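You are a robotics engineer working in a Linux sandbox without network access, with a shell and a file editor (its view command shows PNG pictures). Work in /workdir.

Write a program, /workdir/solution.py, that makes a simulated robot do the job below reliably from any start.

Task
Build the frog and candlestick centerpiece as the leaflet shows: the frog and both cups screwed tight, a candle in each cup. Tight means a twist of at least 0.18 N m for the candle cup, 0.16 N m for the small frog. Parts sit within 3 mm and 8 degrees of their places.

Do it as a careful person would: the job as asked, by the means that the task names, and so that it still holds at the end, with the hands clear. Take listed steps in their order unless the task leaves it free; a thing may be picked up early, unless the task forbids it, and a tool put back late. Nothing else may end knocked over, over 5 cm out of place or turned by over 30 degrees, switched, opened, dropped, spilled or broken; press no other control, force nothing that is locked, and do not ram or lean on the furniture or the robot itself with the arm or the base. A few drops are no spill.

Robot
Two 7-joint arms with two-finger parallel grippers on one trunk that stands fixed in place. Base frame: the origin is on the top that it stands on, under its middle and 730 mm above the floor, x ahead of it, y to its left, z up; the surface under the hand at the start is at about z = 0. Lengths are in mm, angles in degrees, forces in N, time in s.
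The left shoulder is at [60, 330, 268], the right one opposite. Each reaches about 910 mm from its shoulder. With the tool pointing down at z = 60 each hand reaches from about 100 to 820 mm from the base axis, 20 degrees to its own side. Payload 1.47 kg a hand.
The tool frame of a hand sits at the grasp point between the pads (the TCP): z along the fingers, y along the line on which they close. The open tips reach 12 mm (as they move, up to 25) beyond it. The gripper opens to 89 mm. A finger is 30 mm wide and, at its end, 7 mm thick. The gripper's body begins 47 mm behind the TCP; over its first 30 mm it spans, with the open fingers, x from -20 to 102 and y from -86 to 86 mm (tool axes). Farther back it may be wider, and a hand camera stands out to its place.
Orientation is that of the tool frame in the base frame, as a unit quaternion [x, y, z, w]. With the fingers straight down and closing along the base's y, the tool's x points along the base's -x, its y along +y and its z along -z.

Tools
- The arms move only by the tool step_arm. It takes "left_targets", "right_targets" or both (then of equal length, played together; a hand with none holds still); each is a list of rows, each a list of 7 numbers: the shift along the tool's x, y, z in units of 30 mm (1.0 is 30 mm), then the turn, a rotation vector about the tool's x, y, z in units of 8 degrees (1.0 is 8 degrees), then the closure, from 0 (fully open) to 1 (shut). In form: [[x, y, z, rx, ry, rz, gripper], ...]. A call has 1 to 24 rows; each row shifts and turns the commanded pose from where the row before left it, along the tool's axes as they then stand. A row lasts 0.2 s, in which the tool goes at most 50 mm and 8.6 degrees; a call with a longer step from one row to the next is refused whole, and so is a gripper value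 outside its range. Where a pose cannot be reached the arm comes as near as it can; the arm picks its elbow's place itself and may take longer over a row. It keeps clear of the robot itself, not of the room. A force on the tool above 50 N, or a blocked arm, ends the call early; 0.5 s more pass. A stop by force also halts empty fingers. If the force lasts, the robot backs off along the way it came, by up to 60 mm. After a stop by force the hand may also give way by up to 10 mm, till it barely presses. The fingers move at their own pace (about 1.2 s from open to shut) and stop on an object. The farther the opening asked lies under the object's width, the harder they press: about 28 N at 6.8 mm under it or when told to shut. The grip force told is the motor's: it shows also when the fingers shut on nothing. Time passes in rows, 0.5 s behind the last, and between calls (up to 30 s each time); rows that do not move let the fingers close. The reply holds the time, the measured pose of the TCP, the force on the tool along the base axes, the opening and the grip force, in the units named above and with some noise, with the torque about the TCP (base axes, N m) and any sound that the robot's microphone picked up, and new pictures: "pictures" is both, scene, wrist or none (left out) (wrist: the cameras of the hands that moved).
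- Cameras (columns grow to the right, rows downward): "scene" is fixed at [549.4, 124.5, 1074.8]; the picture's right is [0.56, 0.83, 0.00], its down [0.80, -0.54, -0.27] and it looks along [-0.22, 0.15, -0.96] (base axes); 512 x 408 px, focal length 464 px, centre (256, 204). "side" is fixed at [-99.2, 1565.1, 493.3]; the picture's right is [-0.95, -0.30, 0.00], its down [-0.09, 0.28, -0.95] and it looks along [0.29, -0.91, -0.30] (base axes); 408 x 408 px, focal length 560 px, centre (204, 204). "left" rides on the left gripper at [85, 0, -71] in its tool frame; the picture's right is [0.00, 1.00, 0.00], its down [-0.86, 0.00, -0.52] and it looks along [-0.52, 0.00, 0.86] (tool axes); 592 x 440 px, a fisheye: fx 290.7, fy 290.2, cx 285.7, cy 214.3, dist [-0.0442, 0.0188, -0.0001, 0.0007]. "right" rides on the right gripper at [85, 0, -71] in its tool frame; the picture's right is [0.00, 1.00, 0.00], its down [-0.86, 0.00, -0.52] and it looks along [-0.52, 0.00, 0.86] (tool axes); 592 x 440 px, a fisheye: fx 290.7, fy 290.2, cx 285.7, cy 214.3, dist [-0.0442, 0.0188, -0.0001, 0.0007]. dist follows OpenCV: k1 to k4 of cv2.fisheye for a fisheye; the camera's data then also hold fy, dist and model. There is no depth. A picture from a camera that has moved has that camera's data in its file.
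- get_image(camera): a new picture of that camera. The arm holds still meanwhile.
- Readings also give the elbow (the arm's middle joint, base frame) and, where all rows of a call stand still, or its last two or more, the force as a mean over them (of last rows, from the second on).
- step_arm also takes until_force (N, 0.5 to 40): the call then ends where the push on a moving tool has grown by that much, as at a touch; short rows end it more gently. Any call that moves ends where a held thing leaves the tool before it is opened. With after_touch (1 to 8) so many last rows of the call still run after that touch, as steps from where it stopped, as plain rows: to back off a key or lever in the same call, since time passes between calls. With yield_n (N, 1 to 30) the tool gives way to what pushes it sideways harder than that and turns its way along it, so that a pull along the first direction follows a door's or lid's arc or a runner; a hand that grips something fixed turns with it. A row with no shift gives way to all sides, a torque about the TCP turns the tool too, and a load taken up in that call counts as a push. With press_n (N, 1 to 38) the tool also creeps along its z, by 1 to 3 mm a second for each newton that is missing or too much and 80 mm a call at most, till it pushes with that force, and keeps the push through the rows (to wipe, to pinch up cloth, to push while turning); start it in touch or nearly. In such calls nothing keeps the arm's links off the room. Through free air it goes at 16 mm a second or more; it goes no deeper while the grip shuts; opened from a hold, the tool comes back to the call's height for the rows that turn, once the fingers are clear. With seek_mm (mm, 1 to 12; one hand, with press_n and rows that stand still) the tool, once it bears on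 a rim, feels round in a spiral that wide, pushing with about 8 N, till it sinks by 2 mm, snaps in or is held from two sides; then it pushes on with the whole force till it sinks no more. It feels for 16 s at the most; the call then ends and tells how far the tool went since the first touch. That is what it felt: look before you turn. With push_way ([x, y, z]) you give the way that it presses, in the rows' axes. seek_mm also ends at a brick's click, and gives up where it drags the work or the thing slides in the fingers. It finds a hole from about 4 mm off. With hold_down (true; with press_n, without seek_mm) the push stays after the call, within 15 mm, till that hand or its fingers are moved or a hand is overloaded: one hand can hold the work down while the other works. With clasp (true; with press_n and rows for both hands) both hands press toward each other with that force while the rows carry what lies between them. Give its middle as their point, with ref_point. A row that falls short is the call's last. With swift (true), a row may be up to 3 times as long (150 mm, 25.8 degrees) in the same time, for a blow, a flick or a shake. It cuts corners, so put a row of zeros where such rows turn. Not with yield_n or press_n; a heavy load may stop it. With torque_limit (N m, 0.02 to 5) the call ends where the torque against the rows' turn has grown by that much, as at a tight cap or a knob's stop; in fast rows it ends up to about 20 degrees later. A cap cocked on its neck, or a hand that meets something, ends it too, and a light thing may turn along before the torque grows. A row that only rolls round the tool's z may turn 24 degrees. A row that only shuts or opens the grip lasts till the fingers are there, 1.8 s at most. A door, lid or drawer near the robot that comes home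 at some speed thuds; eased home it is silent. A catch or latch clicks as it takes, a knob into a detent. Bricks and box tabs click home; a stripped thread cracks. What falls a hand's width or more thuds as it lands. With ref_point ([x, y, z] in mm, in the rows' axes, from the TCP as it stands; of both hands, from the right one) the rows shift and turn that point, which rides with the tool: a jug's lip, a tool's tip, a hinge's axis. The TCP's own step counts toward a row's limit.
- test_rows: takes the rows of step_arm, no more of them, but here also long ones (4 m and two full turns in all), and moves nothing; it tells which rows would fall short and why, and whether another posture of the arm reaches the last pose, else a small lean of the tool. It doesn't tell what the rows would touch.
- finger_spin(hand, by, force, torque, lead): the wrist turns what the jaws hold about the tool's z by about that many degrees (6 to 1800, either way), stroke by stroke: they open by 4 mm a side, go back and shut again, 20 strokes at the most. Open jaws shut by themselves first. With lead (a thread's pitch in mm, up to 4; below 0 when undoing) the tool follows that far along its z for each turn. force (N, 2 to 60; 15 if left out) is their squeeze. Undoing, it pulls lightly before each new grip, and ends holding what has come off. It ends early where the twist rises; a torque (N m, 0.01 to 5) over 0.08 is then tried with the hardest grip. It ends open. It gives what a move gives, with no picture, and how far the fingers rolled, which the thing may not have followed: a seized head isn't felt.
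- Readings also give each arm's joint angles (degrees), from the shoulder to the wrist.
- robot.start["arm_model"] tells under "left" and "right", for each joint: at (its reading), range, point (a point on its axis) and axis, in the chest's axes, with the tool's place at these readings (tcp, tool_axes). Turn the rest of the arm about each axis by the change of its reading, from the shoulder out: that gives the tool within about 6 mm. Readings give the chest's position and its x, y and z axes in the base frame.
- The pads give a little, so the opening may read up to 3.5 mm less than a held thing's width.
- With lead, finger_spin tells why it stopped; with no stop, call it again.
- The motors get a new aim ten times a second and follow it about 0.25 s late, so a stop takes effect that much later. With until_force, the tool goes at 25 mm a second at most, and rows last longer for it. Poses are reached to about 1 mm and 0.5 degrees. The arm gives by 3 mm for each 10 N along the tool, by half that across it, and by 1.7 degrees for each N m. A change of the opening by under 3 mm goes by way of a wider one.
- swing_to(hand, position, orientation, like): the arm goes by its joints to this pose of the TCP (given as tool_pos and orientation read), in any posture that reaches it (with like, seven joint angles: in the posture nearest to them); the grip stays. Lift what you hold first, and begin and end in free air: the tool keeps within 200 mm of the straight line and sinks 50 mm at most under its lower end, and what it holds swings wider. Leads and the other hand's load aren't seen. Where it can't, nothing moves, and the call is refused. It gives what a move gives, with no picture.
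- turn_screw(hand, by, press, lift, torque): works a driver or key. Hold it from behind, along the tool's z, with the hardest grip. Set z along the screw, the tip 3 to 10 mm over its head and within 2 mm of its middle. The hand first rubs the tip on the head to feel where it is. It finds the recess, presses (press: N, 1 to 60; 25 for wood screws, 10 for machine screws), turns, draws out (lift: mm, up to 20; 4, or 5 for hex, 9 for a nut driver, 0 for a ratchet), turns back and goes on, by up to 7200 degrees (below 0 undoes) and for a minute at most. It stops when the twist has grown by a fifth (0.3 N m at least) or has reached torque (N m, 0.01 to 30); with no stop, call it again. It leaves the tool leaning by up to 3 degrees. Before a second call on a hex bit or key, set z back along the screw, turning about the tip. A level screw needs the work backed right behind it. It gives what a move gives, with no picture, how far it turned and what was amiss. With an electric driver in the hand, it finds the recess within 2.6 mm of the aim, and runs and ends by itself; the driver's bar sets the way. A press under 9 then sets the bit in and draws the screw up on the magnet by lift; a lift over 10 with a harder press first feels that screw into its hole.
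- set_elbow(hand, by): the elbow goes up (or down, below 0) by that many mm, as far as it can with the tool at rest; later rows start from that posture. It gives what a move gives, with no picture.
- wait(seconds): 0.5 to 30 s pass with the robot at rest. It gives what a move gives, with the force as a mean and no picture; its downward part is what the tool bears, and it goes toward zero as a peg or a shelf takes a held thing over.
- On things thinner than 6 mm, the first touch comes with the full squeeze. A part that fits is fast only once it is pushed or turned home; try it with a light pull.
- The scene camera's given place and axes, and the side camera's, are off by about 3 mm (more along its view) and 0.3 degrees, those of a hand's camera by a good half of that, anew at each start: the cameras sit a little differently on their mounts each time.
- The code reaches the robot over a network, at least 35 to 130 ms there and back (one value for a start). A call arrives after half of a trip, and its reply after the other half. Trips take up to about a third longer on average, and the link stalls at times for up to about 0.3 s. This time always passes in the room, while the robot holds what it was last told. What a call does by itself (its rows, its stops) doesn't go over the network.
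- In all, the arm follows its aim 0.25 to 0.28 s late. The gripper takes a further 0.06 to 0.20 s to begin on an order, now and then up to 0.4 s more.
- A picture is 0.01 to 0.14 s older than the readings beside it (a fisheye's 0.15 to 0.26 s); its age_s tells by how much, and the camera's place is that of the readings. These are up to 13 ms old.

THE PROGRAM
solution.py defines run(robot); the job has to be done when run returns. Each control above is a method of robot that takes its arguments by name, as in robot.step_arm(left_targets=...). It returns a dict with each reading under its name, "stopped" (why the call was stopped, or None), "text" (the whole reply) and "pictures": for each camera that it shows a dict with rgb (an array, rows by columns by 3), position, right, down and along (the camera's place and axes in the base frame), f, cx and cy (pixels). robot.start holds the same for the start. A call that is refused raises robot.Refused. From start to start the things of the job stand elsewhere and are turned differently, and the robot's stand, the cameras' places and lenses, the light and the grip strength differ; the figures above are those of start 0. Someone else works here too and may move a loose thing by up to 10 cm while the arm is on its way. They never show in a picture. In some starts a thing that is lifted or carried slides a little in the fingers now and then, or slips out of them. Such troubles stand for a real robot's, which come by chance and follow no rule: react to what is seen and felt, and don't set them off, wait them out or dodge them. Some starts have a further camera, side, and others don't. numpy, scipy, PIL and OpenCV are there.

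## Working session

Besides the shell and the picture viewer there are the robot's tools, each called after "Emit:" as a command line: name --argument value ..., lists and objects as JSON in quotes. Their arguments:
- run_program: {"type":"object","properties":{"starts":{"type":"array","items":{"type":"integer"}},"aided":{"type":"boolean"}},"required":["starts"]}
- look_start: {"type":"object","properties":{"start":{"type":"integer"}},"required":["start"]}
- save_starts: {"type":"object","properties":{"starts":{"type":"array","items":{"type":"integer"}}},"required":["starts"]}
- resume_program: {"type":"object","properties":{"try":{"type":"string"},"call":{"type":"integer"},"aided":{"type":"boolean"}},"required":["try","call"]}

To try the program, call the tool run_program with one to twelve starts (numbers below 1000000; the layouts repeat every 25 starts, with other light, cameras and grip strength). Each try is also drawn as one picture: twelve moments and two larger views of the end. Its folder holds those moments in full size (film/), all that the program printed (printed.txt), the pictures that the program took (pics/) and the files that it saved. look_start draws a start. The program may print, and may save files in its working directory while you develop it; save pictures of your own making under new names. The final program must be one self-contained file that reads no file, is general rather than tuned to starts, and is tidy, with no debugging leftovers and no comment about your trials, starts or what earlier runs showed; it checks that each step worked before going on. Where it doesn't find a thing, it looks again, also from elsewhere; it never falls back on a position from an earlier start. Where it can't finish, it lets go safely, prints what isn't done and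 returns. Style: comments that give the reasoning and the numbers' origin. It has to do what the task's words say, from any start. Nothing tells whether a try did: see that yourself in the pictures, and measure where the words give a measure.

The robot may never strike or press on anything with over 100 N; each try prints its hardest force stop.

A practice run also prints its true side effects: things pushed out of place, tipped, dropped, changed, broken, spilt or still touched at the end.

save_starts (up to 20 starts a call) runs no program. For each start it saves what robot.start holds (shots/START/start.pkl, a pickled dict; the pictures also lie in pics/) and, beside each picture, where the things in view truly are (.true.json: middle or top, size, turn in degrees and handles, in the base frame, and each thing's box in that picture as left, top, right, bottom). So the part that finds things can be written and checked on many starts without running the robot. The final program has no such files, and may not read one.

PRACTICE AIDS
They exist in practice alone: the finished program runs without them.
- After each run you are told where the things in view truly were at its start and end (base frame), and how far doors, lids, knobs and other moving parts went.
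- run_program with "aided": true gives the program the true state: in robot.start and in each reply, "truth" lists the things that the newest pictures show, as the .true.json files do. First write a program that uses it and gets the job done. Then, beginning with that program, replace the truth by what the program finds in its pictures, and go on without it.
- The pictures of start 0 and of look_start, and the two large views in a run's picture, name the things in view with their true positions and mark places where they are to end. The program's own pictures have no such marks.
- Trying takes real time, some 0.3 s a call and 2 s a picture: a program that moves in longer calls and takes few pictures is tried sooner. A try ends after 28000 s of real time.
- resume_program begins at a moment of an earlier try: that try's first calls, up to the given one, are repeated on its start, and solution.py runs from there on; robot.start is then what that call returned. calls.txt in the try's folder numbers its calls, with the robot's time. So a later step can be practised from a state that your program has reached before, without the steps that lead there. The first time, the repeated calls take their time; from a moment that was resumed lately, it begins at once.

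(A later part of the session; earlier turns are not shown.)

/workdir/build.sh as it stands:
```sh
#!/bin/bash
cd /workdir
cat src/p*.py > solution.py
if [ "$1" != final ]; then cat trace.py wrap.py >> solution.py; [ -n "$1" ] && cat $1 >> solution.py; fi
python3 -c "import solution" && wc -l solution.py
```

```bash
cd /workdir && cat src/p5_job.py
```

```text
# -------------------------------------------------------------------------------------- the job

# A held part: the middle of its underside and its facing in the tool frame, and the lean that sets it
# upright. A rough one isn't held exactly enough for a rod; it has to be stood on the table first.
Load = namedtuple("Load", "name foot lean rough facing", defaults=[False, NO_FACING])
# How a hand gets to its work: gate is a pose at carrying height, hover is where it takes a look.
Way = namedtuple("Way", "score hand gate hover goal load")

TIGHT = {"frog": 0.16, "candle cup": 0.18}  # N m, from the task
LIGHT_TOUCH = 3  # seven times the force reading's noise
MOST_LEAN = (-65, 50)  # beyond these, the forearm or the camera meets the table
ASKEW = np.sin(np.radians(30))  # jaws that are so far from square to the frog meet its nose and tilt it
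TWISTS = range(-MOST_TWIST, MOST_TWIST + 1, 10)


class GiveUp(Exception):
    """The job can't be finished."""


def grasp(name, lean):
    """How a part sits in the fingers when it is taken off the table at this lean. A leaning finger
    is lowest at one corner (15 mm from its middle), so the part is taken 6 mm inside that corner."""
    kind = KINDS[name]
    pad = np.array([9 * np.sign(lean), 0, finger_tip(kind.width)])
    height = kind.reach + 6 * abs(np.sin(np.radians(lean)))
    return Load(name, pad - height * up_at(lean), lean)


def grasp_fallen(part, lean):
    """The same for a fallen part, whose foot is the spot under its girth. That goes 10 mm inside
    the finger tips, or as near to there as the table lets their lower corner come."""
    girth, tip = part.girth(), finger_tip(2 * RADIUS[part.name])
    foot = [0, 0, tip - 10] - (girth - part.below(girth))[2] * up_at(lean)
    corner_height = ([15 * np.sign(lean), 0, tip] - foot) @ up_at(lean)
    return Load(part.name, foot + min(corner_height - 1.5, 0) * up_at(lean), lean)


def righted(part, position, axes):
    """The load that a fallen part makes in a hand at this pose, and by how much it will be short
    of standing when it is let go (3 mm of height count as a degree). The hand can't turn a part
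    right over: a flat one topples the rest of the way, a long one takes a second round."""
    axis = unit(part.axis @ axes * [1, 0, 1])  # the jaws set it square to themselves
    girth = (part.girth() - position) @ axes * [1, 0, 1]
    points = circles(KINDS[part.name].profile, girth - np.linalg.norm(part.girth() - part.foot) * axis, axis)
    wanted = np.degrees(np.arctan2(-axis[0], -axis[2]))
    lean = np.clip(wanted, *MOST_LEAN)
    up, shape = up_at(lean), hand_shape(2 * RADIUS[part.name])
    underside = (points @ up).min()
    lowest = min(underside, (shape[:, :3] @ up - shape[:, 3] - 5 * (shape[:, 2] < -45)).min())
    load = Load(part.name, girth + (lowest - girth @ up) * up, lean, rough=True)
    return load, abs(wanted - lean) + (underside - lowest) / 3


def likeness(way, other):
    """1 for the same way, falling to 0 for one that is turned by 60 degrees or goes elsewhere."""
    if way.hand is not other.hand or apart(way.goal[0], other.goal[0]) > 40:
        return 0
    return ramp(np.linalg.norm(spin_of(way.goal[1].T @ other.goal[1])), 60, 0)


class Job:
    """The whole task: what is known of the table, and the moves that change it."""

    def __init__(self, robot):
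        self.robot, self.hands = robot, [Hand(robot, side) for side in SHOULDERS]
        self.calibration, self.table, self.busy = Calibration(self.hands), None, None
        self.tried = []  # the ways taken in this step
        self.last_seen = None  # where to begin the search for a part that is missing
        self.searched = []  # the pictures of the last such search
        self.base_lost = self.base_searched = False

    # ---- getting about

    def carrying_height(self, load=None):
        """30 mm between the tallest thing and the finger tips, or the rim of a tilted load."""
        tallest = max(self.table.base.top(rod) for rod in RODS) if self.table else 0
        return max(270, tallest + 30 + (max(load.foot[2], 25) + 12 if load else 25))

    def holder(self):
        return next((hand for hand in self.hands if hand.load), None)

    def park(self, hand):
        """Straight out to its own side, where the other arm doesn't come."""
        self.travel(hand, hand.round_shoulder(90 * hand.outward, 380, 340, np.clip(hand.twist, -90, 90)))

    def call_up(self, hand):
        """One arm works at a time; the other waits out at its side."""
        if self.busy not in (None, hand):
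            self.park(self.busy)
        self.busy = hand

    def untwist(self, hand):
        """Once the third joint has gone half round, joint limits keep the elbow low. Out at the side
        there is room to swing back to the plain posture, whose joint angles are alike for both arms."""
        pose = hand.round_shoulder(90 * hand.outward, 380, 340, 0)
        self.travel(hand, pose)
        with suppress(self.robot.Refused):
            reply = self.robot.swing_to(hand=hand.side, position=pose[0].tolist(), like=[-90, -20, 0, 117, 0, 82, 0],
                                        orientation=Rotation.from_matrix(pose[1]).as_quat().tolist())
            hand.read(reply, resync=True)

    def roomiest_arc(self, hand, gate):
        """Of the arcs that turn the wrist early or late, the one on which the camera stays clearest."""
        arcs = [hand.arc(gate, pace) for pace in (1, 0.5, 2, 0.25, 4)]
        if self.table is None:
            return arcs[0]
        shape = hand_shape(hand.opening)
        return max(arcs, key=lambda arc: self.table.clearance(hand, *map(np.array, zip(*arc)), shape).min())

    def travel(self, hand, gate, rest=0):
        """Up to carrying height and round to the gate. A hand that is stopped gets clear, then gives up."""
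        hand.rise(self.carrying_height(hand.load))
        if hand.follow(self.roomiest_arc(hand, gate) + [gate] * rest):
            setback = Setback(hand.stopped)
            self.last_seen = hand.position
            if hand.position[0] < 200:  # the robot's own parts all stand behind the hand
                hand.go(hand.position + [70, 0, 0])
            raise setback

    def ways(self, hand, load, target, back, ignore, twists=TWISTS):
        """Every way for this hand to bring a load's foot to target, scored by the room it leaves.
        The last back mm run along the fingers toward a loose part, otherwise straight down."""
        azimuth, twists = bearing(target - hand.shoulder), np.array(twists)
        axes = np.array([tool_axes(azimuth + twist, load.lean) for twist in twists]).reshape(-1, 3, 3)
        goals = target - axes @ load.foot
        hovers = goals + back * (-axes[..., 2] if isinstance(ignore, Part) else UP)
        usable = hand.reaches(goals, axes) & hand.reaches(hovers, axes)
        if not usable.any():
            return []
        twists, axes, goals, hovers = twists[usable], axes[usable], goals[usable], hovers[usable]
        gates = hand.gates(hovers, self.carrying_height(load))
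        stations = [(gates + share * (hovers - gates),
                     np.array([tool_axes(azimuth + twist, share * load.lean) for twist in twists]))
                    for share in (0, 0.25, 0.5, 0.75)]
        stations += [(hovers + share * (goals - hovers), axes) for share in (0, 0.4, 0.7, 1)]
        rim = circles([(RADIUS[load.name], 3)], load.foot, axes[0].T @ UP, 8)
        shape = np.vstack([hand_shape(wide(load.name)), np.column_stack([rim, np.full(8, -6)])])
        room = self.table.clearance(hand, *map(np.array, zip(*stations)), shape, ignore).min(0)
        # Scores are in mm of room. Under 3 mm, a move's error, each one counts fourfold.
        scores = room + np.minimum(room - 3, 0) * 3 - np.abs(twists) / 60 - min(abs(load.lean), 25) / 4
        return [Way(score, hand, (gate, tool_axes(azimuth + twist)), (hover, turned), (goal, turned), load)
                for score, twist, gate, hover, goal, turned in zip(scores, twists, gates, hovers, goals, axes)]

    def choose(self, ways):
        """The best way that the arm can really follow; what has failed once counts for less."""
        ways = [way for way in ways if way.score > -20]  # a 3 mm overlap, which the model's margins cover
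        ways.sort(key=lambda way: 4 * sum(likeness(way, old) for old in self.tried) - way.score)
        for way in ways[:40]:
            self.call_up(way.hand)
            if way.hand.can_follow(self.roomiest_arc(way.hand, way.gate)[::-3][::-1] + [way.hover, way.goal]):
                self.tried.append(way)
                return way
        raise Setback("no way there")

    @contextmanager
    def visit(self, ways):
        """Brings a hand to the hover pose of the best way and, come what may, back out again."""
        way = self.choose(ways)
        hand = way.hand
        if hand.load is None:
            hand.open_to(wide(way.load.name))
        self.travel(hand, way.gate)
        hand.raise_elbow()
        try:
            if hand.go(*way.hover, rest=2, **({"until_force": 2 * LIGHT_TOUCH} if way.score < 3 else {})):
                raise Setback(hand.stopped)
            hand.raise_elbow()
            yield way
        finally:
            self.last_seen = hand.position
            self.back_off(way)
            hand.go(way.gate[0], tool_axes(bearing(hand.aim[1][:, 0])))

    def back_off(self, way, rest=0):
        """Back to the hover pose's level, parallel to the way in."""
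        hand, out = way.hand, unit(way.hover[0] - way.goal[0])
        to_go = (way.hover[0] - hand.aim[0]) @ out
        if to_go > 2:
            hand.go(hand.aim[0] + to_go * out, stride=20, rest=rest)

    # ---- looking

    def sweep(self):
        """Pictures of the whole table: each hand swings out and back with its camera turned to
        one side and then to the other, so that every spot is seen from several directions."""
        views = []
        for hand in self.hands:
            self.call_up(hand)
            twist, azimuths = 90 * np.sign(hand.twist or 1), [90, 55, 20, -15, -50]
            if hand.load is None:
                hand.open_to(89)
            for azimuth, turned in ([(azimuth, twist) for azimuth in azimuths] + [(-50, 0)]
                                    + [(azimuth, -twist) for azimuth in azimuths[::-1]]):
                height = self.carrying_height(hand.load) + 20
                self.travel(hand, hand.round_shoulder(azimuth * hand.outward, 380, height, turned), rest=2)
                views.append(hand.look())
        return views

    def survey(self):
        """Finds the parts, calibrates the cameras on them, and maps the base and all that is in the way."""
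        for hand in self.hands:
            hand.rise(340)
        for hand in sorted(self.hands, key=lambda hand: -hand.outward * hand.polar(hand.aim)[0]):
            self.park(hand)
        names = [name for name, _ in STEPS]
        views = [View(self.robot.get_image(camera="scene")["pictures"]["scene"])] + self.sweep()
        sighted = sight_parts(views, set(names))
        for part in take_stock(sighted, names):
            for view in views:
                self.calibration.add(view, part)
        self.calibration.solve()
        for view in views[1:]:
            view.remount(view.hand.mount)
        base = find_base(views, {rod: [] for rod in RODS}) or find_base(self.sweep(), {rod: [] for rod in RODS})
        if base is None:
            raise GiveUp("the base was not found")
        parts = take_stock([fit_part(views, part.name, part.foot, 6) for part in sighted], names)
        for frog in (part for part in parts if part.name == "frog"):
            frog.facing = find_facing(views, frog.foot)
        self.table = Table(views, base, parts)

    def check_neighbours(self, view, target):
        """Someone may have moved a part near the hand's way. True if one is now elsewhere."""
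        moved = False
        for index, part in enumerate(self.table.parts):
            if (part is not target and part.upright and apart(part.foot, view.tcp) < 200
                    and in_view(view, part.name, part.foot, 0.9)
                    and fit_part([view], part.name, part.foot, 5).score < 0.3):
                sighted = sight_parts([view], [part.name])
                found = next((found for found in sighted if self.table.unclaimed(found, part)), None)
                if found and found.score > 0.6 and 8 < apart(found.foot, part.foot) < 130:  # they move it by 100
                    self.table.parts[index], moved = found, True
        return moved

    def look_round(self, near):
        """Pictures of a place from three sides."""
        hand = min(self.hands, key=lambda hand: abs(apart(near, hand.shoulder) - 350))
        self.call_up(hand)
        if hand.load is None:
            hand.open_to(89)
        azimuth = np.clip(bearing(near - hand.shoulder) * hand.outward, -55, 100) * hand.outward
        radius = np.clip(apart(near, hand.shoulder) - 40, 280, 420)
        views, side = [], np.sign(hand.twist or 1)
        for twist in (100 * side, 0, -100 * side):
            self.travel(hand, hand.round_shoulder(azimuth, radius, self.carrying_height(hand.load), twist), rest=2)
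            views.append(hand.look())
        return views

    def look_for(self, name):
        """Searches where the part was last seen, then everywhere. True if it is on the list again."""
        self.searched = self.look_round(self.last_seen)
        for view in self.searched:  # a falling part may have shoved others aside
            self.check_neighbours(view, None)
        part = self.table.find_stray(self.searched, name, self.last_seen)
        if part.score < GOOD_FIT:
            self.searched += self.sweep()
            part = self.table.find_stray(self.searched, name, self.last_seen)
        if found := part.score > GOOD_FIT - 0.1:
            self.table.parts.append(part)
        return found

    def track_base(self, view, least):
        """Screwing and feeling push the base about a little. False if it is gone."""
        base = self.table.base
        fits = [base.refit([view], 6)]
        if fits[0][1] < least + 0.1:
            fits += [Base(base.middle + along * heading(base.yaw), base.yaw + turned, base.stacks).refit([view], 6)
                     for along in (-12, 0, 12) for turned in range(-16, 17, 4)]
        fit, score = max(fits, key=lambda fit: fit[1])
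        if score > least:
            self.table.base = fit
        return score > least

    def look_for_base(self):
        """Searches where the base was last seen, then everywhere."""
        old = self.table.base
        views = self.look_round(old.middle)
        base = find_base(views, old.stacks) or find_base(views + self.sweep(), old.stacks)
        if base is None:
            raise GiveUp("the base was not found")
        self.table.base, self.base_lost, self.base_searched = base, False, True

    def locate(self, view, part):
        """Corrects a standing part's place from a close picture. False if it doesn't stand there."""
< truncated lines 287-375 >
...ame] + 2:
                        ways.append(way)
                        faults.append(skew + righted(part, *way.goal)[1])
        # Two degrees cost a mm of room; beyond 30 the detour is likely anyway, and more count for little.
        costs = np.interp(np.array(faults) - min(faults, default=0), [0, 30, 180], [0, 15, 25])
        return [way._replace(score=way.score - cost) for way, cost in zip(ways, costs)]

    def pick(self, name, rod):
        """Takes the handiest part of this kind, with a look from above and one between the fingers."""
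        for hand in self.hands:
            if abs(hand.joints[2]) > 110:
                self.untwist(hand)
        options = [(way, part) for part in self.table.parts if part.name == name
                   for way in (self.ways_to(part, rod) if part.upright else self.ways_to_fallen(part))]
        with self.visit([way for way, _ in options]) as way:
            part = next(part for option, part in options if option is way)
            hand, (goal, axes), planned = way.hand, way.goal, Part(name, part.foot, axis=part.axis)
            above = hand.look()
            neighbour_moved = self.check_neighbours(above, part)
            if not (self.locate if planned.upright else self.locate_fallen)(above, part):
                self.table.parts.remove(part)
                raise Setback(f"the {name} is not where it was")
            if neighbour_moved or apart(part.girth(), planned.girth()) > 5 or part.axis @ planned.axis < 0.9:
                raise Setback("something has been moved")
            self.reach_round(hand, goal + (part.girth() - planned.girth()) * [1, 1, 0], axes)
            between = hand.look()
            if not self.still_there(between, part):
                raise Setback(f"the {name} is not between the fingers")
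            hand.squeeze()
            # The pads give by up to 3.5 mm, and the frog's nose adds up to 4.5 mm.
            if not (-4 < hand.grip - KINDS[name].width < 2 + 3 * (name == "frog") if planned.upright
                    else hand.grip > 15):
                hand.fingers(wide(name))
                raise Setback(f"the {name} does not sit right in the grip")
            if planned.upright:
                hand.load = self.as_held(way, part, above, between)
            else:
                hand.load = righted(part, hand.position, hand.axes)[0]
            self.table.parts.remove(part)
            self.calibration.solve()
            hand.go(hand.aim[0] + 4 * UP)

    def reach_round(self, hand, goal, axes):
        """Feels its way down round a part; the last 6 mm go in small steps."""
        if (hand.go(goal + 6 * unit(hand.aim[0] - goal), axes, until_force=LIGHT_TOUCH)
                or hand.settle(goal, axes, 0.7, until_force=2 * LIGHT_TOUCH)):
            raise Setback("the fingers did not get round the part")

    def as_held(self, way, part, above, between):
        """The jaws centre a round part, and along the pads it stays where it stood. How they have
        pushed the frog is seen by comparing with the picture from before they closed."""
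        hand = way.hand
        if part.name != "frog":
            return way.load._replace(foot=(part.foot - hand.position) @ hand.axes * [1, 0, 1])
        pushed = find_plinth(hand.look(), part.foot) - find_plinth(between, part.foot)
        return way.load._replace(foot=(part.foot + pushed - hand.position) @ hand.axes,
                                 facing=find_facing([above, between], part.foot) @ hand.axes)

    def check_load(self):
        """Takes note if the load has slipped out, or slid so far that a narrower part is gripped."""
        hand = self.holder()
        if hand and not hand.holds():
            hand.squeeze()
            print(f"the {hand.load.name} has slipped")
            hand.load = hand.load._replace(rough=True) if hand.grip > 8 else None

    def set_down(self, hand, rod=None):
        """Stands the load on a free spot from where an upright hand can take it to its rod."""
        load, table = hand.load, self.table
        takers = [taker for taker in self.hands if rod is None or self.rod_ways(taker, grasp(load.name, 0), rod)]
        spots = [spot for spot in table.free_spots(table.base.middle)
                 if any(250 < apart(spot, taker.shoulder) < 600 for taker in takers)
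                 and 250 < apart(spot, hand.shoulder) < 640 and spot[0] > 130]
        with self.visit([way for spot in spots[:60:5] for way in self.ways(hand, load, spot, 60, None)]) as way:
            goal, axes = way.goal
            if not (hand.go(goal + 8 * UP, until_force=LIGHT_TOUCH)
                    or hand.settle(goal + 5 * UP, axes, 1, until_force=LIGHT_TOUCH)):
                hand.go(goal - 4 * UP, stride=1.5, until_force=2)
            # A load that has slid touches down early, by 25 mm at the most.
            if not hand.holds() or hand.underside() > 25:
                raise Setback(f"the {load.name} did not get down to the table")
            if not load.rough:  # how a rough one stands has to be seen
                foot = (hand.position + hand.axes @ load.foot) * [1, 1, 0]
                table.parts.append(Part(load.name, foot, facing=hand.axes @ load.facing))
            hand.let_go()

    # ---- fitting

    def line_up(self, hand, rod, axes):
        """From the hover pose to 4 mm over the rod's tip or the cup's rim, looking twice on the way."""
        table, mouth = self.table, self.table.base.top(rod)

        def holding_at(height):
            return table.base.rod(rod, height) - axes @ hand.load.foot

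        # A base that has just been found from three sides needs less proof.
        self.base_lost = not self.track_base(self.look_at_load(hand), FAIR_FIT - 0.1 * self.base_searched)
        if self.base_lost:
            raise Setback("the base is not where it was")
        if (hand.go(holding_at(mouth + 9), axes, until_force=LIGHT_TOUCH)
                or hand.settle(holding_at(mouth + 4), axes, until_force=LIGHT_TOUCH)):
            raise Setback("something is in the way above the rod")
        # From so close the hand hides much of the base, which fitted a moment ago.
        if not self.track_base(self.look_at_load(hand), FAIR_FIT - 0.1):
            raise Setback("the base does not show as it should")
        if np.linalg.norm(holding_at(mouth + 4) - hand.position) > 1.5:
            hand.settle(holding_at(mouth + 4), axes, until_force=LIGHT_TOUCH)

    def lower(self, hand, height, stride, force):
        """Lowers the load's underside to this height or till it touches, giving way sideways."""
        drop = hand.underside() - height
        return drop > 1 and hand.go(hand.aim[0] - drop * UP, stride=stride, until_force=force, yield_n=1.5)

    def enter(self, hand, mouth):
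        """Gets the hole over the rod, or the candle into the cup. A first touch is often only the
        hole's edge, which a second push gets past; after that the hand feels round for the hole."""
        def on_rim():
            return hand.holds() and hand.underside() > mouth - 3.2

        hand.go(hand.aim[0] - 12 * UP, stride=2, until_force=LIGHT_TOUCH)
        if on_rim():
            self.lower(hand, mouth - 8, 1.5, LIGHT_TOUCH + 1)
        if on_rim():
            hand.follow([hand.aim] * 3, press_n=5, seek_mm=5, push_way=(-hand.axes.T @ UP).tolist())
        return not on_rim()

    def slide_home(self, hand, rod):
        """Takes the load down as far as the hand can go; the rest of the way it falls by itself.
        Where it gets to its seat, the touch there also proves the height of the stack below."""
        lowest = self.lowest(hand.load, rod)
        seated = lowest == self.table.base.seat(rod)
        for force in (6, 10):
            touched = self.lower(hand, lowest - 7 * seated, 4, force)
            if not hand.holds() or hand.underside() < lowest + 5:
                break
        else:
            raise Setback(f"the {hand.load.name} does not go down")
        if seated and hand.holds() and not touched and hand.underside() < lowest - 5:
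            print(f"the stack on the {rod} rod is lower than it should be")

    def screw(self, hand):
        """Starts the thread with 220 degrees under a light push, makes it tight and lets go.
        The lead of 0.9 mm is how far a part sinks in one turn."""
        start, name = hand.aim, hand.load.name
        hand.follow([(start[0], start[1] @ turn("z", 10 * row)) for row in range(1, 23)],
                    press_n=4, torque_limit=0.15, yield_n=2)
        # A thread that has caught holds against a pull of 5 N, where a loose part binds with 3 at most.
        # The force counts from the push that is still on.
        if not hand.go(hand.aim[0] + 18 * UP, stride=0.8, until_force=4 + 5) or not hand.holds():
            raise Setback("the thread has not caught")
        # Half as much again as is asked for; at twice as much the base turns on the table. A weak grip
        # asks only what its two pads can pass on (friction 0.29, measured), as slipping shoves the base about.
        torque = min(1.5 * TIGHT[name], 2 * 0.29 * hand.pinch * RADIUS[name] / 1000)
        hand.load = None
        seated = any(self.spin_down(hand, torque) and self.resists(hand, 0.7 * TIGHT[name]) for _ in range(5))
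        # A weak grip gains a little with each new hold, so the margin is given up only bit by bit.
        margins = 1.4, 1.3, 1.2, 1.2, 1.1, 1.1, 1, 1, 1, 1
        if not (seated and any(self.resists(hand, margin * TIGHT[name]) for margin in margins)):
            raise GiveUp(f"the {name} does not get tight")

    def spin_down(self, hand, torque):
        """Turns the part on, stroke by stroke. True if that ended at this twist."""
        hand.read(self.robot.finger_spin(hand=hand.side, by=1800, force=15, torque=torque, lead=0.9), resync=True)
        hand.open_to(hand.opening)
        if hand.opening < 15:
            raise Setback("the part has come off its rod")
        return "torque asked for" in hand.stopped

    def resists(self, hand, torque):
        """A slow try of the twist with a new grip, which a passing jolt can't fool."""
        opening = hand.opening
        if abs(hand.twist) > 110:  # the last joint needs some slack, for this and for the way up
            hand.go(hand.aim[0], hand.aim[1] @ turn("z", 50 * np.sign(hand.twist)))
        hand.fingers(0)
        # The limit counts from the twist at the start, and closing jaws may have left one the other way.
        start, limit = hand.aim, torque - min(hand.torque[2], 0)
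        hand.follow([(start[0], start[1] @ turn("z", row)) for row in range(1, 21)], torque_limit=limit)
        resisted = "torque grew" in hand.stopped
        hand.fingers(opening)
        return resisted

    def fit(self, hand, ways, rod):
        """Puts the load on its rod. True if it then holds there by its thread, or is seen there."""
        name = hand.load.name
        with self.visit(ways) as way:
            self.line_up(hand, rod, way.goal[1])
            entered = self.enter(hand, self.table.base.top(rod))
            if not hand.holds() or not (entered or name in SCREWED):
                raise Setback(f"the {name} did not go on")
            if name in SCREWED:
                self.screw(hand)
            else:
                self.slide_home(hand, rod)
                hand.let_go()
            self.back_off(way, rest=2)
            view = hand.look()
        if name in SCREWED or self.shows([view], name, rod):
            self.table.base.stacks[rod].append(name)
            self.track_base(view, FAIR_FIT)
            return True
        return False

    def shows(self, views, name, rod):
        """A part in its place fills half of its outline or more with its colour."""
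        foot = self.table.base.rod(rod, self.table.base.seat(rod))
        return max(colour_shares(view, name, foot)[0] for view in views) > 0.35

    # ---- the steps

    def advance(self, name, rod):
        """Does the next thing that this step needs. True once the part is in its place."""
        table = self.table
        self.check_load()
        if self.base_lost:
            self.look_for_base()
        if hand := self.holder():
            if ways := self.rod_ways(hand, hand.load, rod):
                return self.fit(hand, ways, rod)
            self.set_down(hand, rod)
            return False
        loose, fitted = [part.name for part in table.parts], sum(table.base.stacks.values(), [])
        if (loose + fitted).count(name) < [step[0] for step in STEPS].count(name):
            over_rod = apart(self.last_seen, table.base.rod(rod, 0)) < 40 and name not in SCREWED and self.tried
            if not self.look_for(name):
                # Last held over the rod and nowhere else to be seen, it may be where it belongs.
                if over_rod and self.shows(self.look_round(table.base.rod(rod, 0)), name, rod):
                    table.base.stacks[rod].append(name)
                    return True
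                if name not in loose:
                    raise GiveUp(f"the {name} was not found")
        self.pick(name, rod)
        return False

    def do_step(self, name, rod):
        """One step of the leaflet. It takes two rounds if all goes well, and up to eight for a fallen part."""
        self.tried, self.last_seen, self.base_searched = [], self.table.base.middle, False
        misses = 0
        for _ in range(24):
            try:
                if self.advance(name, rod):
                    return
            except (Setback, self.robot.Refused) as setback:
                print(f"{name}: {setback}")
                hand = self.holder()
                misses = misses + 1 if hand else 0
                if misses == 3:  # the grip itself may be at fault
                    hand.load, misses = hand.load._replace(rough=True), 0
        raise GiveUp(f"the {name} could not be put on the {rod} rod")

    def stand_clear(self):
        """Sets down whatever is still held and takes the hand away from the work."""
        for _ in range(4):
            try:
                self.check_load()
                if hand := self.holder():
                    self.set_down(hand)
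                if self.busy:
                    self.park(self.busy)
                return
            except (Setback, self.robot.Refused) as setback:
                print(f"standing clear: {setback}")


def run(robot):
    """Works through the leaflet's steps, and ends with the hands empty and clear whatever happens."""
    job, to_do = Job(robot), list(STEPS)
    try:
        job.survey()
        while to_do:
            job.do_step(*to_do[0])
            to_do.pop(0)
    except Exception as trouble:  # not only GiveUp: no fault may leave a part in the hand
        print(f"Stopped: {trouble!r}")
    job.stand_clear()
    print("Not done: " + ", ".join(f"{name} on the {rod} rod" for name, rod in to_do) if to_do else "Done.")
```

```bash
cd /workdir && cat exp_fall.py; cat wrap.py; cat trace.py | head -80
```

```text
_POOL = ['candle', 'candle cup', 'vase spindle', 'round foot', 'finial ball', 'drip pan', 'ball bead', 'finial foot', 'tapered stem', 'candle cup', 'spool spindle', 'frog', 'candle']
def _exp(robot):
    job = Job(robot); job.survey()
    seed = int(abs(robot.start['right_tool_pos'][0] * 10) + abs(robot.start['left_tool_pos'][1] * 10)); rng = np.random.default_rng(seed)
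    for name in list(dict.fromkeys(str(n) for n in rng.permutation(_POOL)))[:4]:
        job.tried = []; flat = HEIGHT[name] < 20
        job.ways_to = lambda part, rod: [w for h in job.hands for l in ((30,) if flat else (0, 10, -10)) for w in job.ways(h, grasp(name, l), part.foot, 70, part)]
        for _ in range(2):
            try: job.pick(name, 'middle'); break
            except Setback as e: print(name, e)
        hand = job.holder()
        if not hand:
            if [p.name for p in job.table.parts].count(name) < [s[0] for s in STEPS].count(name): job.look_for(name)
            continue
        load = hand.load; axis = up_at(load.lean); lean = -75 if flat else float(rng.choice([-65, 55])); up = up_at(lean)
        shape = hand_shape(hand.opening); middle = load.foot + axis * HEIGHT[name] / 2
        low = min((circles(KINDS[name].profile, load.foot, axis) @ up).min() - 3, (shape[:, :3] @ up - shape[:, 3] - 6).min())
        hand.load = Load(name, middle + (low - middle @ up) * up, lean, True)
        _log('TOPPLE', name); rounds = 0
        for _ in range(12):
            try:
                job.check_load()
                if job.holder(): job.set_down(job.holder(), 'middle'); continue
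                if [p.name for p in job.table.parts].count(name) < [s[0] for s in STEPS].count(name):
                    ok = job.look_for(name); p = job.table.parts[-1]
                    _log('FOUND', name, ok, _fmt(p), 'pic', job.searched[0].number, _truth([t['name'] for t in _S['truth'] or [] if t['name'].endswith(name)], p.middle()))
                    if not ok: break
                fallen = [p for p in job.table.parts if p.name == name and not p.upright]
                if not fallen or rounds == 4: break
                job.ways_to = lambda part, rod: []
                job.pick(name, 'middle'); rounds += 1
            except Setback as e: print(name, e)
        _log('RESULT', name, 'rounds', rounds)
        if job.holder(): break
    job.stand_clear()
def run(robot):
    try: _exp(_Robot(robot))
    except Exception: _log(_tb.format_exc()); raise

# ======== development wrapper (not part of the final program) ========
import pickle as _pk, time as _tm, traceback as _tb, builtins as _bi, sys as _sys
np.set_printoptions(precision=1, suppress=True, linewidth=200)
_S = dict(n=0, t=0.0, pics=0, depth=0, t0=_tm.time())
def _log(*a):
    with open('log.txt', 'a') as f: _bi.print('%4d %6.1f' % (_S['n'], _S['t']), *a, file=f)
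def print(*a):
    _log('PRINT', *a); _bi.print('t=%.0f' % _S['t'], *a)
def _fmt(x):
    if isinstance(x, Part): return 'Part(%s %s %.2f%s)' % (x.name, x.middle()[:2], x.score, '' if x.upright else ' tilt %.0f az %.0f' % (np.degrees(np.arccos(x.axis[2])), bearing(x.axis)))
    if isinstance(x, Base): return 'Base(%s %.2f)' % (x.middle[:2], x.yaw)
    if isinstance(x, Way): return 'Way(%.1f %s goal %s yaw %.0f lean %.0f)' % (x.score, x.hand.side, x.goal[0], bearing(x.goal[1][:, 0]), x.load.lean)
    if isinstance(x, Hand): return x.side + ('' if x.load is None else '[%s %s %.1f]%s' % (*x.load[:3], '~' * x.load.rough))
    if isinstance(x, View): return 'pic%s' % getattr(x, 'number', '?')
    if isinstance(x, (list, tuple)): return '(' + ', '.join(map(_fmt, x)) + ')' if len(x) < 7 else '[%d]' % len(x)
    if isinstance(x, (float, np.floating)): return '%.2f' % x
    if isinstance(x, np.ndarray) and x.size == 1: return '%.2f' % x.item()
    if isinstance(x, np.ndarray) and x.shape == (3, 3): return 'R'
    return str(x)
def _trace(owner, name, enter=False):
    f = getattr(owner, name) if owner else globals()[name]
    def g(*a, **k):
        txt = name + ' ' + ' '.join(_fmt(x) for x in a if not isinstance(x, Job))
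        if enter: _log('>>', txt, '(real %.0f)' % (_tm.time() - _S['t0']) if name == 'do_step' else ''); return f(*a, **k)
        r = f(*a, **k); _log('  =', txt, '->', _fmt(r)); return r
    setattr(owner, name, g) if owner else globals().__setitem__(name, g)
class _Robot:
    def __init__(s, r): s.r = r; s.start = r.start; s.Refused = r.Refused
    def __getattr__(s, name):
        def call(**k):
            r = getattr(s.r, name)(**k); _S['n'] += 1; _S['t'] = r.get('time_s', _S['t'])
            if name == 'get_image': _S['truth'] = r.get('truth'); return r
            ex = [l[:230] for l in r['text'].split('\n') if l and not l.startswith(('left_', 'right_', 'chest', 'time_s', 'head pan', 'left joints allow', 'right joints allow'))]
            if name == 'test_rows':
                if 'every row' not in r['text']: _log('   test', ex)
                return r
            side = k.get('hand') or ('left' if 'left_targets' in k else 'right')
            opts = {a: (b if not isinstance(b, list) else len(b)) for a, b in k.items() if a not in ('pictures', 'hand')}
            _S['tq'] = r[side + '_torque'][2]
            if side + '_tool_pos' in r:
                _log('   ', side[0], name[:4], ' '.join('%s=%s' % (a.replace(side + '_targets', 'n'), b) for a, b in opts.items()), np.array(r[side + '_tool_pos']), 'F', np.array(r[side + '_ft_force']),
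                     'T%.2f' % r[side + '_torque'][2], 'op', r[side + '_opening'], r[side + '_finger_force'], 'q', np.array(r[side + '_joint angles']).round().astype(int)[[2, 6]], ex or '')
            return r
        return call
_view_init = View.__init__
def _vi(s, picture, hand=None):
    _view_init(s, picture, hand); _S['pics'] += 1; s.number = n = _S['pics']
    d = {k: v for k, v in picture.items() if k != 'rgb'}; d['png'] = cv2.imencode('.png', picture['rgb'])[1]; d['by'] = _sys._getframe(2).f_code.co_name; d['t'] = _S['t']; d['truth'] = _S.get('truth')
    if hand: d.update(cam=hand.side, tcp=hand.position, opening=hand.opening, mount=hand.mount, load=hand.load and tuple(hand.load))
    J = _S.get('job')
    if J and J.table: d.update(base=(J.table.base.middle, J.table.base.yaw), stacks={k: list(v) for k, v in J.table.base.stacks.items()}, parts=[(p.name, p.foot, p.axis) for p in J.table.parts])
    _pk.dump(d, open('v_%03d.pkl' % n, 'wb'))
View.__init__ = _vi
_job_init = Job.__init__
def _ji(s, r): _job_init(s, r); _S['job'] = s
Job.__init__ = _ji
for _n in _ENTER:
    if hasattr(Job, _n): _trace(Job, _n, True)
for _n in _RESULT:
    if hasattr(Job, _n): _trace(Job, _n)
_tb0 = Job.track_base
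def _tb1(s, v, least):
    r = _tb0(s, v, least); _log('  = track', _fmt(v), r, _fmt(s.table.base), '%.2f' % s.table.base.refit([v], 1)[1], _truth(('three-rod base',))); return r
Job.track_base = _tb1
def _truth(names, near=None):
    return ['%s %s yaw %s tilt %s' % (t['name'], t['centre'], t.get('yaw'), t.get('tilt')) for t in (_S.get('truth') or []) if t['name'] in names and (near is None or apart(t['centre'], near) < 40)]
_ml0 = Job.look_at_load
def _ml1(s, hand):
    old = hand.load; v = _ml0(s, hand)
    if hand.load is not old: _log('  SLID', _fmt(v), old.foot, hand.load.foot)
    for t in _S.get('truth') or []:
        if t['name'].endswith(hand.load.name) and np.linalg.norm(t['centre'] - hand.position) < 60:
            up = v.tool @ tool_axes(0, hand.load.lean).T @ UP
            _log('  TRUE in hand', t['name'], (np.array(t['centre']) - v.tcp - up * t['size'][2] / 2) @ v.tool - hand.load.foot, 'tilt', t.get('tilt'))
    return v
Job.look_at_load = _ml1
_solve = Calibration.solve
def _so(s): _solve(s); _log('  mounts', *[np.array2string(h.mount, precision=2) for h in s.hands])
Calibration.solve = _so
_run = run
def run(robot):
    try: _run(_Robot(robot))
    except Exception: _log(_tb.format_exc()); raise
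    finally: _log('real %.0f s' % (_tm.time() - _S['t0']))
_trace(Table, 'find_stray')
_ENTER = 'do_step pick fit set_down screw look_for look_for_base slide_home'.split()
_RESULT = 'spin_down choose locate locate_fallen still_there shows enter resists'.split()
```

```bash
cd /workdir && ./build.sh && sed -n 284,378p src/p5_job.py
```

```text
1919 solution.py

    def locate(self, view, part):
        """Corrects a standing part's place from a close picture. False if it doesn't stand there."""
        name, seen = part.name, fit_part([view], part.name, part.foot, 10)
        if name == "frog":  # its outline is only roughly that of a turned part
            part.foot = find_plinth(view, seen.foot)
            return seen.score > FAIR_FIT - 0.1
        # The outline alone would also fit a ball that has rolled, or a part on its head.
        pixel = find_bore(view, name, seen.foot) if name in THREADED else None
        marked = pixel is not None if name in THREADED else mark_shows(view, name, seen.foot, UP) >= 0.5
        if seen.score < FAIR_FIT or not marked:
            return False
        if apart(seen.foot, part.foot) > 4:
            part.place = seen.foot.copy()
        part.foot = seen.foot
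        if pixel is not None:
            part.foot = view.on_level(pixel, seen.foot[2] + HEIGHT[name]) - HEIGHT[name] * UP
        self.calibration.add(view, part)
        return True

    def locate_fallen(self, view, part):
        """The same for a fallen part; the close picture also shows best which end is which."""
        views = [view, *nearest(self.searched, part.name, part.foot, 2)]
        seen = self.table.fit_stray(views, part.name, view.project(part.middle()), part.below(part.foot)[2])
        part.foot, part.axis, part.facing = seen.foot, seen.axis, seen.facing
        return self.still_there(view, part)

    def still_there(self, view, part):
        """In the hand's shade colours are unsure. 40 % or more of a part's edge shows, under 5 % without it."""
        self.calibration.add(view, part)
        edges = (close_edges if part.upright else View.outline)(view, part.name, part.foot, part.axis)
        return match([(view, *edges)], LEVEL_SHIFTS, [4, 4])[1][0] > 0.22

    def look_at_load(self, hand):
        """A picture with the load masked out. If the load has slid down in the fingers, its edges
        fit clearly better lower down, and it is taken to hang there from now on."""
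        view, load = hand.look(), hand.load
        down = -up_at(load.lean)
        axis, fits = -view.tool @ down, []
        for drop in range(0, 28, 4):
            edges = close_edges(view, load.name, view.tcp + view.tool @ (load.foot + drop * down), axis)
            step, share = match([(view, *edges)], [shift(-axis), shift(view.tool[:, 1])], [2.2, 1.5])
            fits.append((share[0], drop + step[0]))
        share, drop = max(fits)
        if share > max(fits[0][0] + 0.1, 0.35):
            hand.load = load._replace(foot=load.foot + drop * down)
        view.paint(view.usable, load.name, view.tcp + view.tool @ hand.load.foot, axis, 0)
        return view

    # ---- taking and setting down

    def rod_ways(self, hand, load, rod):
        """Ways to bring a load to its rod. What is screwed must be held in line with the wrist."""
        if load.rough or (load.name in SCREWED and (abs(load.lean) > 2 or abs(load.facing[1]) > ASKEW)):
            return []
        lowest = self.lowest(load, rod)
        # For screwing the wrist begins wound up, so that it can start the thread in one go.
        return self.ways(hand, load, self.table.base.rod(rod, lowest), self.table.base.top(rod) + 60 - lowest,
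                         rod, (100, 110, 120) if load.name in SCREWED else TWISTS)

    def lowest(self, load, rod):
        """How low the load can be taken: to its seat, or till the rod's tip is 4 mm from the palm."""
        return max(self.table.base.seat(rod), RODS[rod][1] - (load.foot[2] + 43))

    def ways_to(self, part, rod):
        """Ways to take a standing part; leaning ones only where an upright hand has little room."""
        ways, name = [], part.name
        for hand in self.hands:
            for lean in (0, 10, 15, 20, 25, 35, -10, -15, -20, -25):
                load = grasp(name, lean)
                found = self.ways(hand, load, part.foot, HEIGHT[name] - KINDS[name].reach + 40, part)
                # A change of arms costs a little. The steepest lean is kept for parts beside the robot's feet.
                cost = (hand is not self.busy) + 6 * (lean > 25)
                # A grip that can't take the part to its rod means a detour, to set it down and grip anew.
                stranded = bool(found) and not self.rod_ways(hand, load, rod)
                detours = [max(stranded, ramp(abs(part.facing @ way.goal[1][:, 1]), 0.1, ASKEW)) for way in found]
                found = [way._replace(score=way.score - cost - 8 * detour) for way, detour in zip(found, detours)]
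                ways += found
                if lean == 0 and any(way.score > 11 for way in found):
                    break
        return ways

    def ways_to_fallen(self, part):
        """Ways to take a fallen part. Best are those across its axis that then stand it up in one go.
        Any other that gets the fingers round it costs a detour: it brings the part to a roomier spot."""
        ways, faults, points = [], [], part.points()
        for hand in self.hands:
            for lean in (MOST_LEAN[0], -45, -20, 0, 20, 35):
                for way in self.ways(hand, grasp_fallen(part, lean), part.below(part.girth()), 60, part):
                    jaws = way.goal[1][:, 1]
                    skew = np.degrees(np.arcsin(min(abs(part.axis @ jaws), 1)))
                    if skew < 20 or np.ptp(points @ jaws) < 2 * RADIUS[part.name] + 2:
                        ways.append(way)
                        faults.append(skew + righted(part, *way.goal)[1])
        # Two degrees cost a mm of room; beyond 30 the detour is likely anyway, and more count for little.
```

Emit:
run_program --starts '[93,99,96,200]' --aided true

```text
start 93: the program ran to its end; ended at 1268 s after 733 calls; force stops 0; side effects: none; picture: runs/048_start93/film.png
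truly, at the start (base frame, mm): three-rod base middle [384.0, -380.0, 90.0], turned -71.0 degrees; round foot middle [154.0, -265.0, 9.0], turned 156.0 degrees; ball bead middle [251.0, -574.0, 15.0], turned -64.0 degrees; vase spindle middle [312.0, 37.0, 26.0], turned 43.0 degrees; spacer ring middle [214.0, -119.0, 5.0], turned 113.0 degrees; spool spindle middle [185.0, -35.0, 15.0], turned -7.0 degrees; drip pan middle [94.0, -592.0, 6.0], turned 33.0 degrees; finial foot middle [98.0, -434.0, 9.0], turned -99.0 degrees; tapered stem middle [455.0, -133.0, 11.0], turned 64.0 degrees; finial collar middle [115.0, -66.0, 5.0], turned 124.0 degrees; finial ball middle [500.0, -674.0, 25.0], turned -22.0 degrees; round foot middle [352.0, -639.0, 9.0], turned 53.0 degrees; vase spindle middle [389.0, -730.0, 26.0], turned -121.0 degrees; ball bead middle [249.0, -514.0, 15.0], turned 178.0 degrees; drip pan middle [5.0, -645.0, 6.0], turned 17.0 degrees; short candle middle [186.0, -657.0, 44.0], turned 142.0 degrees
truly, at the end (base frame, mm): three-rod base middle [375.0, -378.0, 90.0], turned -70.0 degrees; round foot middle [412.0, -477.0, 31.0], turned 101.0 degrees; ball bead middle [339.0, -279.0, 54.0], turned -1.0 degrees; vase spindle middle [339.0, -279.0, 95.0], turned -2.0 degrees; spacer ring middle [340.0, -279.0, 125.0], turned 68.0 degrees; spool spindle middle [340.0, -280.0, 145.0], turned -64.0 degrees; drip pan middle [411.0, -477.0, 126.0], turned 93.0 degrees; finial foot middle [376.0, -379.0, 30.0], turned -39.0 degrees; tapered stem middle [376.0, -378.0, 50.0], turned 29.0 degrees; finial collar middle [376.0, -378.0, 66.0], turned 116.0 degrees; finial ball middle [375.0, -378.0, 96.0], turned 7.0 degrees; round foot middle [340.0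, -279.0, 31.0], turned 119.0 degrees; vase spindle middle [411.0, -477.0, 66.0], turned -95.0 degrees; ball bead middle [412.0, -477.0, 106.0], turned -160.0 degrees; drip pan middle [339.0, -279.0, 165.0], turned 127.0 degrees; short candle middle [411.0, -477.0, 189.0], turned -171.0 degrees
t=1268 Done.

start 99: the program ran to its end; ended at 1406 s after 764 calls; force stops 0; side effects: none; picture: runs/048_start99/film.png
truly, at the start (base frame, mm): three-rod base middle [309.0, 69.0, 90.0], turned -86.0 degrees; round foot middle [468.0, 328.0, 9.0], turned 165.0 degrees; ball bead middle [386.0, -351.0, 15.0], turned 153.0 degrees; vase spindle middle [87.0, 90.0, 26.0], turned 56.0 degrees; spacer ring middle [409.0, 4.0, 5.0], turned -128.0 degrees; spool spindle middle [365.0, 329.0, 15.0], turned 33.0 degrees; drip pan middle [284.0, -274.0, 6.0], turned 3.0 degrees; finial foot middle [265.0, -170.0, 9.0], turned 29.0 degrees; tapered stem middle [201.0, 241.0, 11.0], turned -2.0 degrees; finial collar middle [134.0, 403.0, 5.0], turned 89.0 degrees; finial ball middle [429.0, -201.0, 25.0], turned -82.0 degrees; round foot middle [355.0, -235.0, 9.0], turned -7.0 degrees; vase spindle middle [361.0, -157.0, 26.0], turned 80.0 degrees; ball bead middle [125.0, 257.0, 15.0], turned 94.0 degrees; drip pan middle [43.0, 228.0, 6.0], turned -152.0 degrees; short candle middle [147.0, -250.0, 44.0], turned -7.0 degrees
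truly, at the end (base frame, mm): three-rod base middle [304.0, 67.0, 90.0], turned -85.0 degrees; round foot middle [314.0, -37.0, 31.0], turned 50.0 degrees; ball bead middle [295.0, 172.0, 54.0], turned -153.0 degrees; vase spindle middle [313.0, -38.0, 66.0], turned 63.0 degrees; spacer ring middle [295.0, 171.0, 125.0], turned -106.0 degrees; spool spindle middle [295.0, 172.0, 145.0], turned 1.0 degrees; drip pan middle [295.0, 171.0, 165.0], turned 40.0 degrees; finial foot middle [304.0, 67.0, 30.0], turned 49.0 degrees; tapered stem middle [304.0, 67.0, 50.0], turned -33.0 degrees; finial collar middle [304.0, 66.0, 66.0], turned 1.0 degrees; finial ball middle [304.0, 67.0, 96.0], turned -62.0 degrees; round foot middle [294.0, 171.0, 31.0], turned 33.0 degrees; vase spindle middle [294.0, 172.0, 95.0], turned 121.0 degrees; ball bead middle [314.0, -38.0, 106.0], turned 91.0 degrees; drip pan middle [313.0, -37.0, 126.0], turned -107.0 degrees; short candle middle [313.0, -37.0, 189.0], turned -5.0 degrees
t=266 the frog has slipped
t=1074 candle cup: something has been moved
t=1243 candle: the candle is not where it was
t=1312 candle: the candle is not where it was
t=1406 Done.

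start 96: the program ran to its end; ended at 1256 s after 684 calls; force stops 0; side effects: none; picture: runs/048_start96/film.png
truly, at the start (base frame, mm): three-rod base middle [350.0, 65.0, 90.0], turned -90.0 degrees; round foot middle [318.0, 434.0, 9.0], turned 167.0 degrees; ball bead middle [153.0, -256.0, 15.0], turned 16.0 degrees; vase spindle middle [491.0, 382.0, 26.0], turned -114.0 degrees; spacer ring middle [207.0, -95.0, 5.0], turned -146.0 degrees; spool spindle middle [250.0, 245.0, 15.0], turned -110.0 degrees; drip pan middle [108.0, 160.0, 6.0], turned -174.0 degrees; finial foot middle [95.0, -160.0, 9.0], turned 177.0 degrees; tapered stem middle [236.0, 178.0, 11.0], turned 39.0 degrees; finial collar middle [163.0, 324.0, 5.0], turned 105.0 degrees; finial ball middle [382.0, -278.0, 25.0], turned 174.0 degrees; round foot middle [471.0, -211.0, 9.0], turned 110.0 degrees; vase spindle middle [259.0, -25.0, 26.0], turned -117.0 degrees; ball bead middle [447.0, 94.0, 15.0], turned 133.0 degrees; drip pan middle [192.0, 103.0, 6.0], turned 28.0 degrees; short candle middle [305.0, -205.0, 44.0], turned -28.0 degrees
truly, at the end (base frame, mm): three-rod base middle [344.0, 71.0, 90.0], turned -90.0 degrees; round foot middle [344.0, 175.0, 31.0], turned 125.0 degrees; ball bead middle [343.0, -35.0, 106.0], turned 27.0 degrees; vase spindle middle [344.0, 176.0, 95.0], turned -157.0 degrees; spacer ring middle [344.0, 176.0, 125.0], turned -106.0 degrees; spool spindle middle [344.0, 175.0, 145.0], turned -135.0 degrees; drip pan middle [343.0, -35.0, 126.0], turned -153.0 degrees; finial foot middle [344.0, 70.0, 30.0], turned 157.0 degrees; tapered stem middle [344.0, 71.0, 50.0], turned 18.0 degrees; finial collar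 middle [343.0, 70.0, 66.0], turned 65.0 degrees; finial ball middle [344.0, 70.0, 96.0], turned -167.0 degrees; round foot middle [344.0, -34.0, 31.0], turned 114.0 degrees; vase spindle middle [344.0, -34.0, 66.0], turned -10.0 degrees; ball bead middle [344.0, 175.0, 54.0], turned 147.0 degrees; drip pan middle [344.0, 175.0, 165.0], turned 58.0 degrees; short candle middle [343.0, -34.0, 189.0], turned -16.0 degrees
t=1256 Done.

start 200: the program ran to its end; ended at 1472 s after 858 calls; force stops 0; side effects: none; picture: runs/048_start200/film.png
truly, at the start (base frame, mm): three-rod base middle [345.0, 381.0, 90.0], turned -89.0 degrees; round foot middle [486.0, 611.0, 9.0], turned -21.0 degrees; ball bead middle [254.0, 52.0, 15.0], turned -145.0 degrees; vase spindle middle [97.0, 730.0, 26.0], turned -47.0 degrees; spacer ring middle [376.0, 180.0, 5.0], turned 165.0 degrees; spool spindle middle [265.0, 661.0, 15.0], turned 180.0 degrees; drip pan middle [458.0, -48.0, 6.0], turned -61.0 degrees; finial foot middle [155.0, 126.0, 9.0], turned 28.0 degrees; tapered stem middle [227.0, 479.0, 11.0], turned 47.0 degrees; finial collar middle [391.0, 592.0, 5.0], turned 175.0 degrees; finial ball middle [460.0, 238.0, 25.0], turned 100.0 degrees; round foot middle [356.0, -6.0, 9.0], turned -115.0 degrees; vase spindle middle [256.0, 144.0, 26.0], turned -159.0 degrees; ball bead middle [465.0, 419.0, 15.0], turned 72.0 degrees; drip pan middle [127.0, -19.0, 6.0], turned 166.0 degrees; short candle middle [397.0, 74.0, 44.0], turned -28.0 degrees
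truly, at the end (base frame, mm): three-rod base middle [347.0, 378.0, 90.0], turned -90.0 degrees; round foot middle [346.0, 482.0, 31.0], turned -32.0 degrees; ball bead middle [346.0, 483.0, 54.0], turned -58.0 degrees; vase spindle middle [348.0, 273.0, 66.0], turned -142.0 degrees; spacer ring middle [346.0, 482.0, 125.0], turned -113.0 degrees; spool spindle middle [346.0, 483.0, 145.0], turned 149.0 degrees; drip pan middle [345.0, 483.0, 165.0], turned 10.0 degrees; finial foot middle [346.0, 378.0, 30.0], turned 102.0 degrees; tapered stem middle [346.0, 378.0, 50.0], turned 21.0 degrees; finial collar middle [347.0, 377.0, 66.0], turned 100.0 degrees; finial ball middle [347.0, 378.0, 96.0], turned 93.0 degrees; round foot middle [347.0, 273.0, 31.0], turned -87.0 degrees; vase spindle middle [346.0, 483.0, 95.0], turned -89.0 degrees; ball bead middle [348.0, 273.0, 106.0], turned 45.0 degrees; drip pan middle [348.0, 273.0, 126.0], turned -178.0 degrees; short candle middle [347.0, 273.0, 189.0], turned -2.0 degrees
t=167 finial collar: the finial collar is not between the fingers
t=173 finial collar: the finial collar is not where it was
t=236 finial ball: stopped in row 5 (left hand): the held thing left the tool; the commanded pose is now the measured one
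t=236 the finial ball has slipped
t=345 frog: the thread has not caught
t=381 frog: the thread has not caught
t=420 frog: the thread has not caught
t=926 ball bead: the ball bead is not where it was
t=1246 candle cup: the candle cup is not where it was
t=1472 Done.
```

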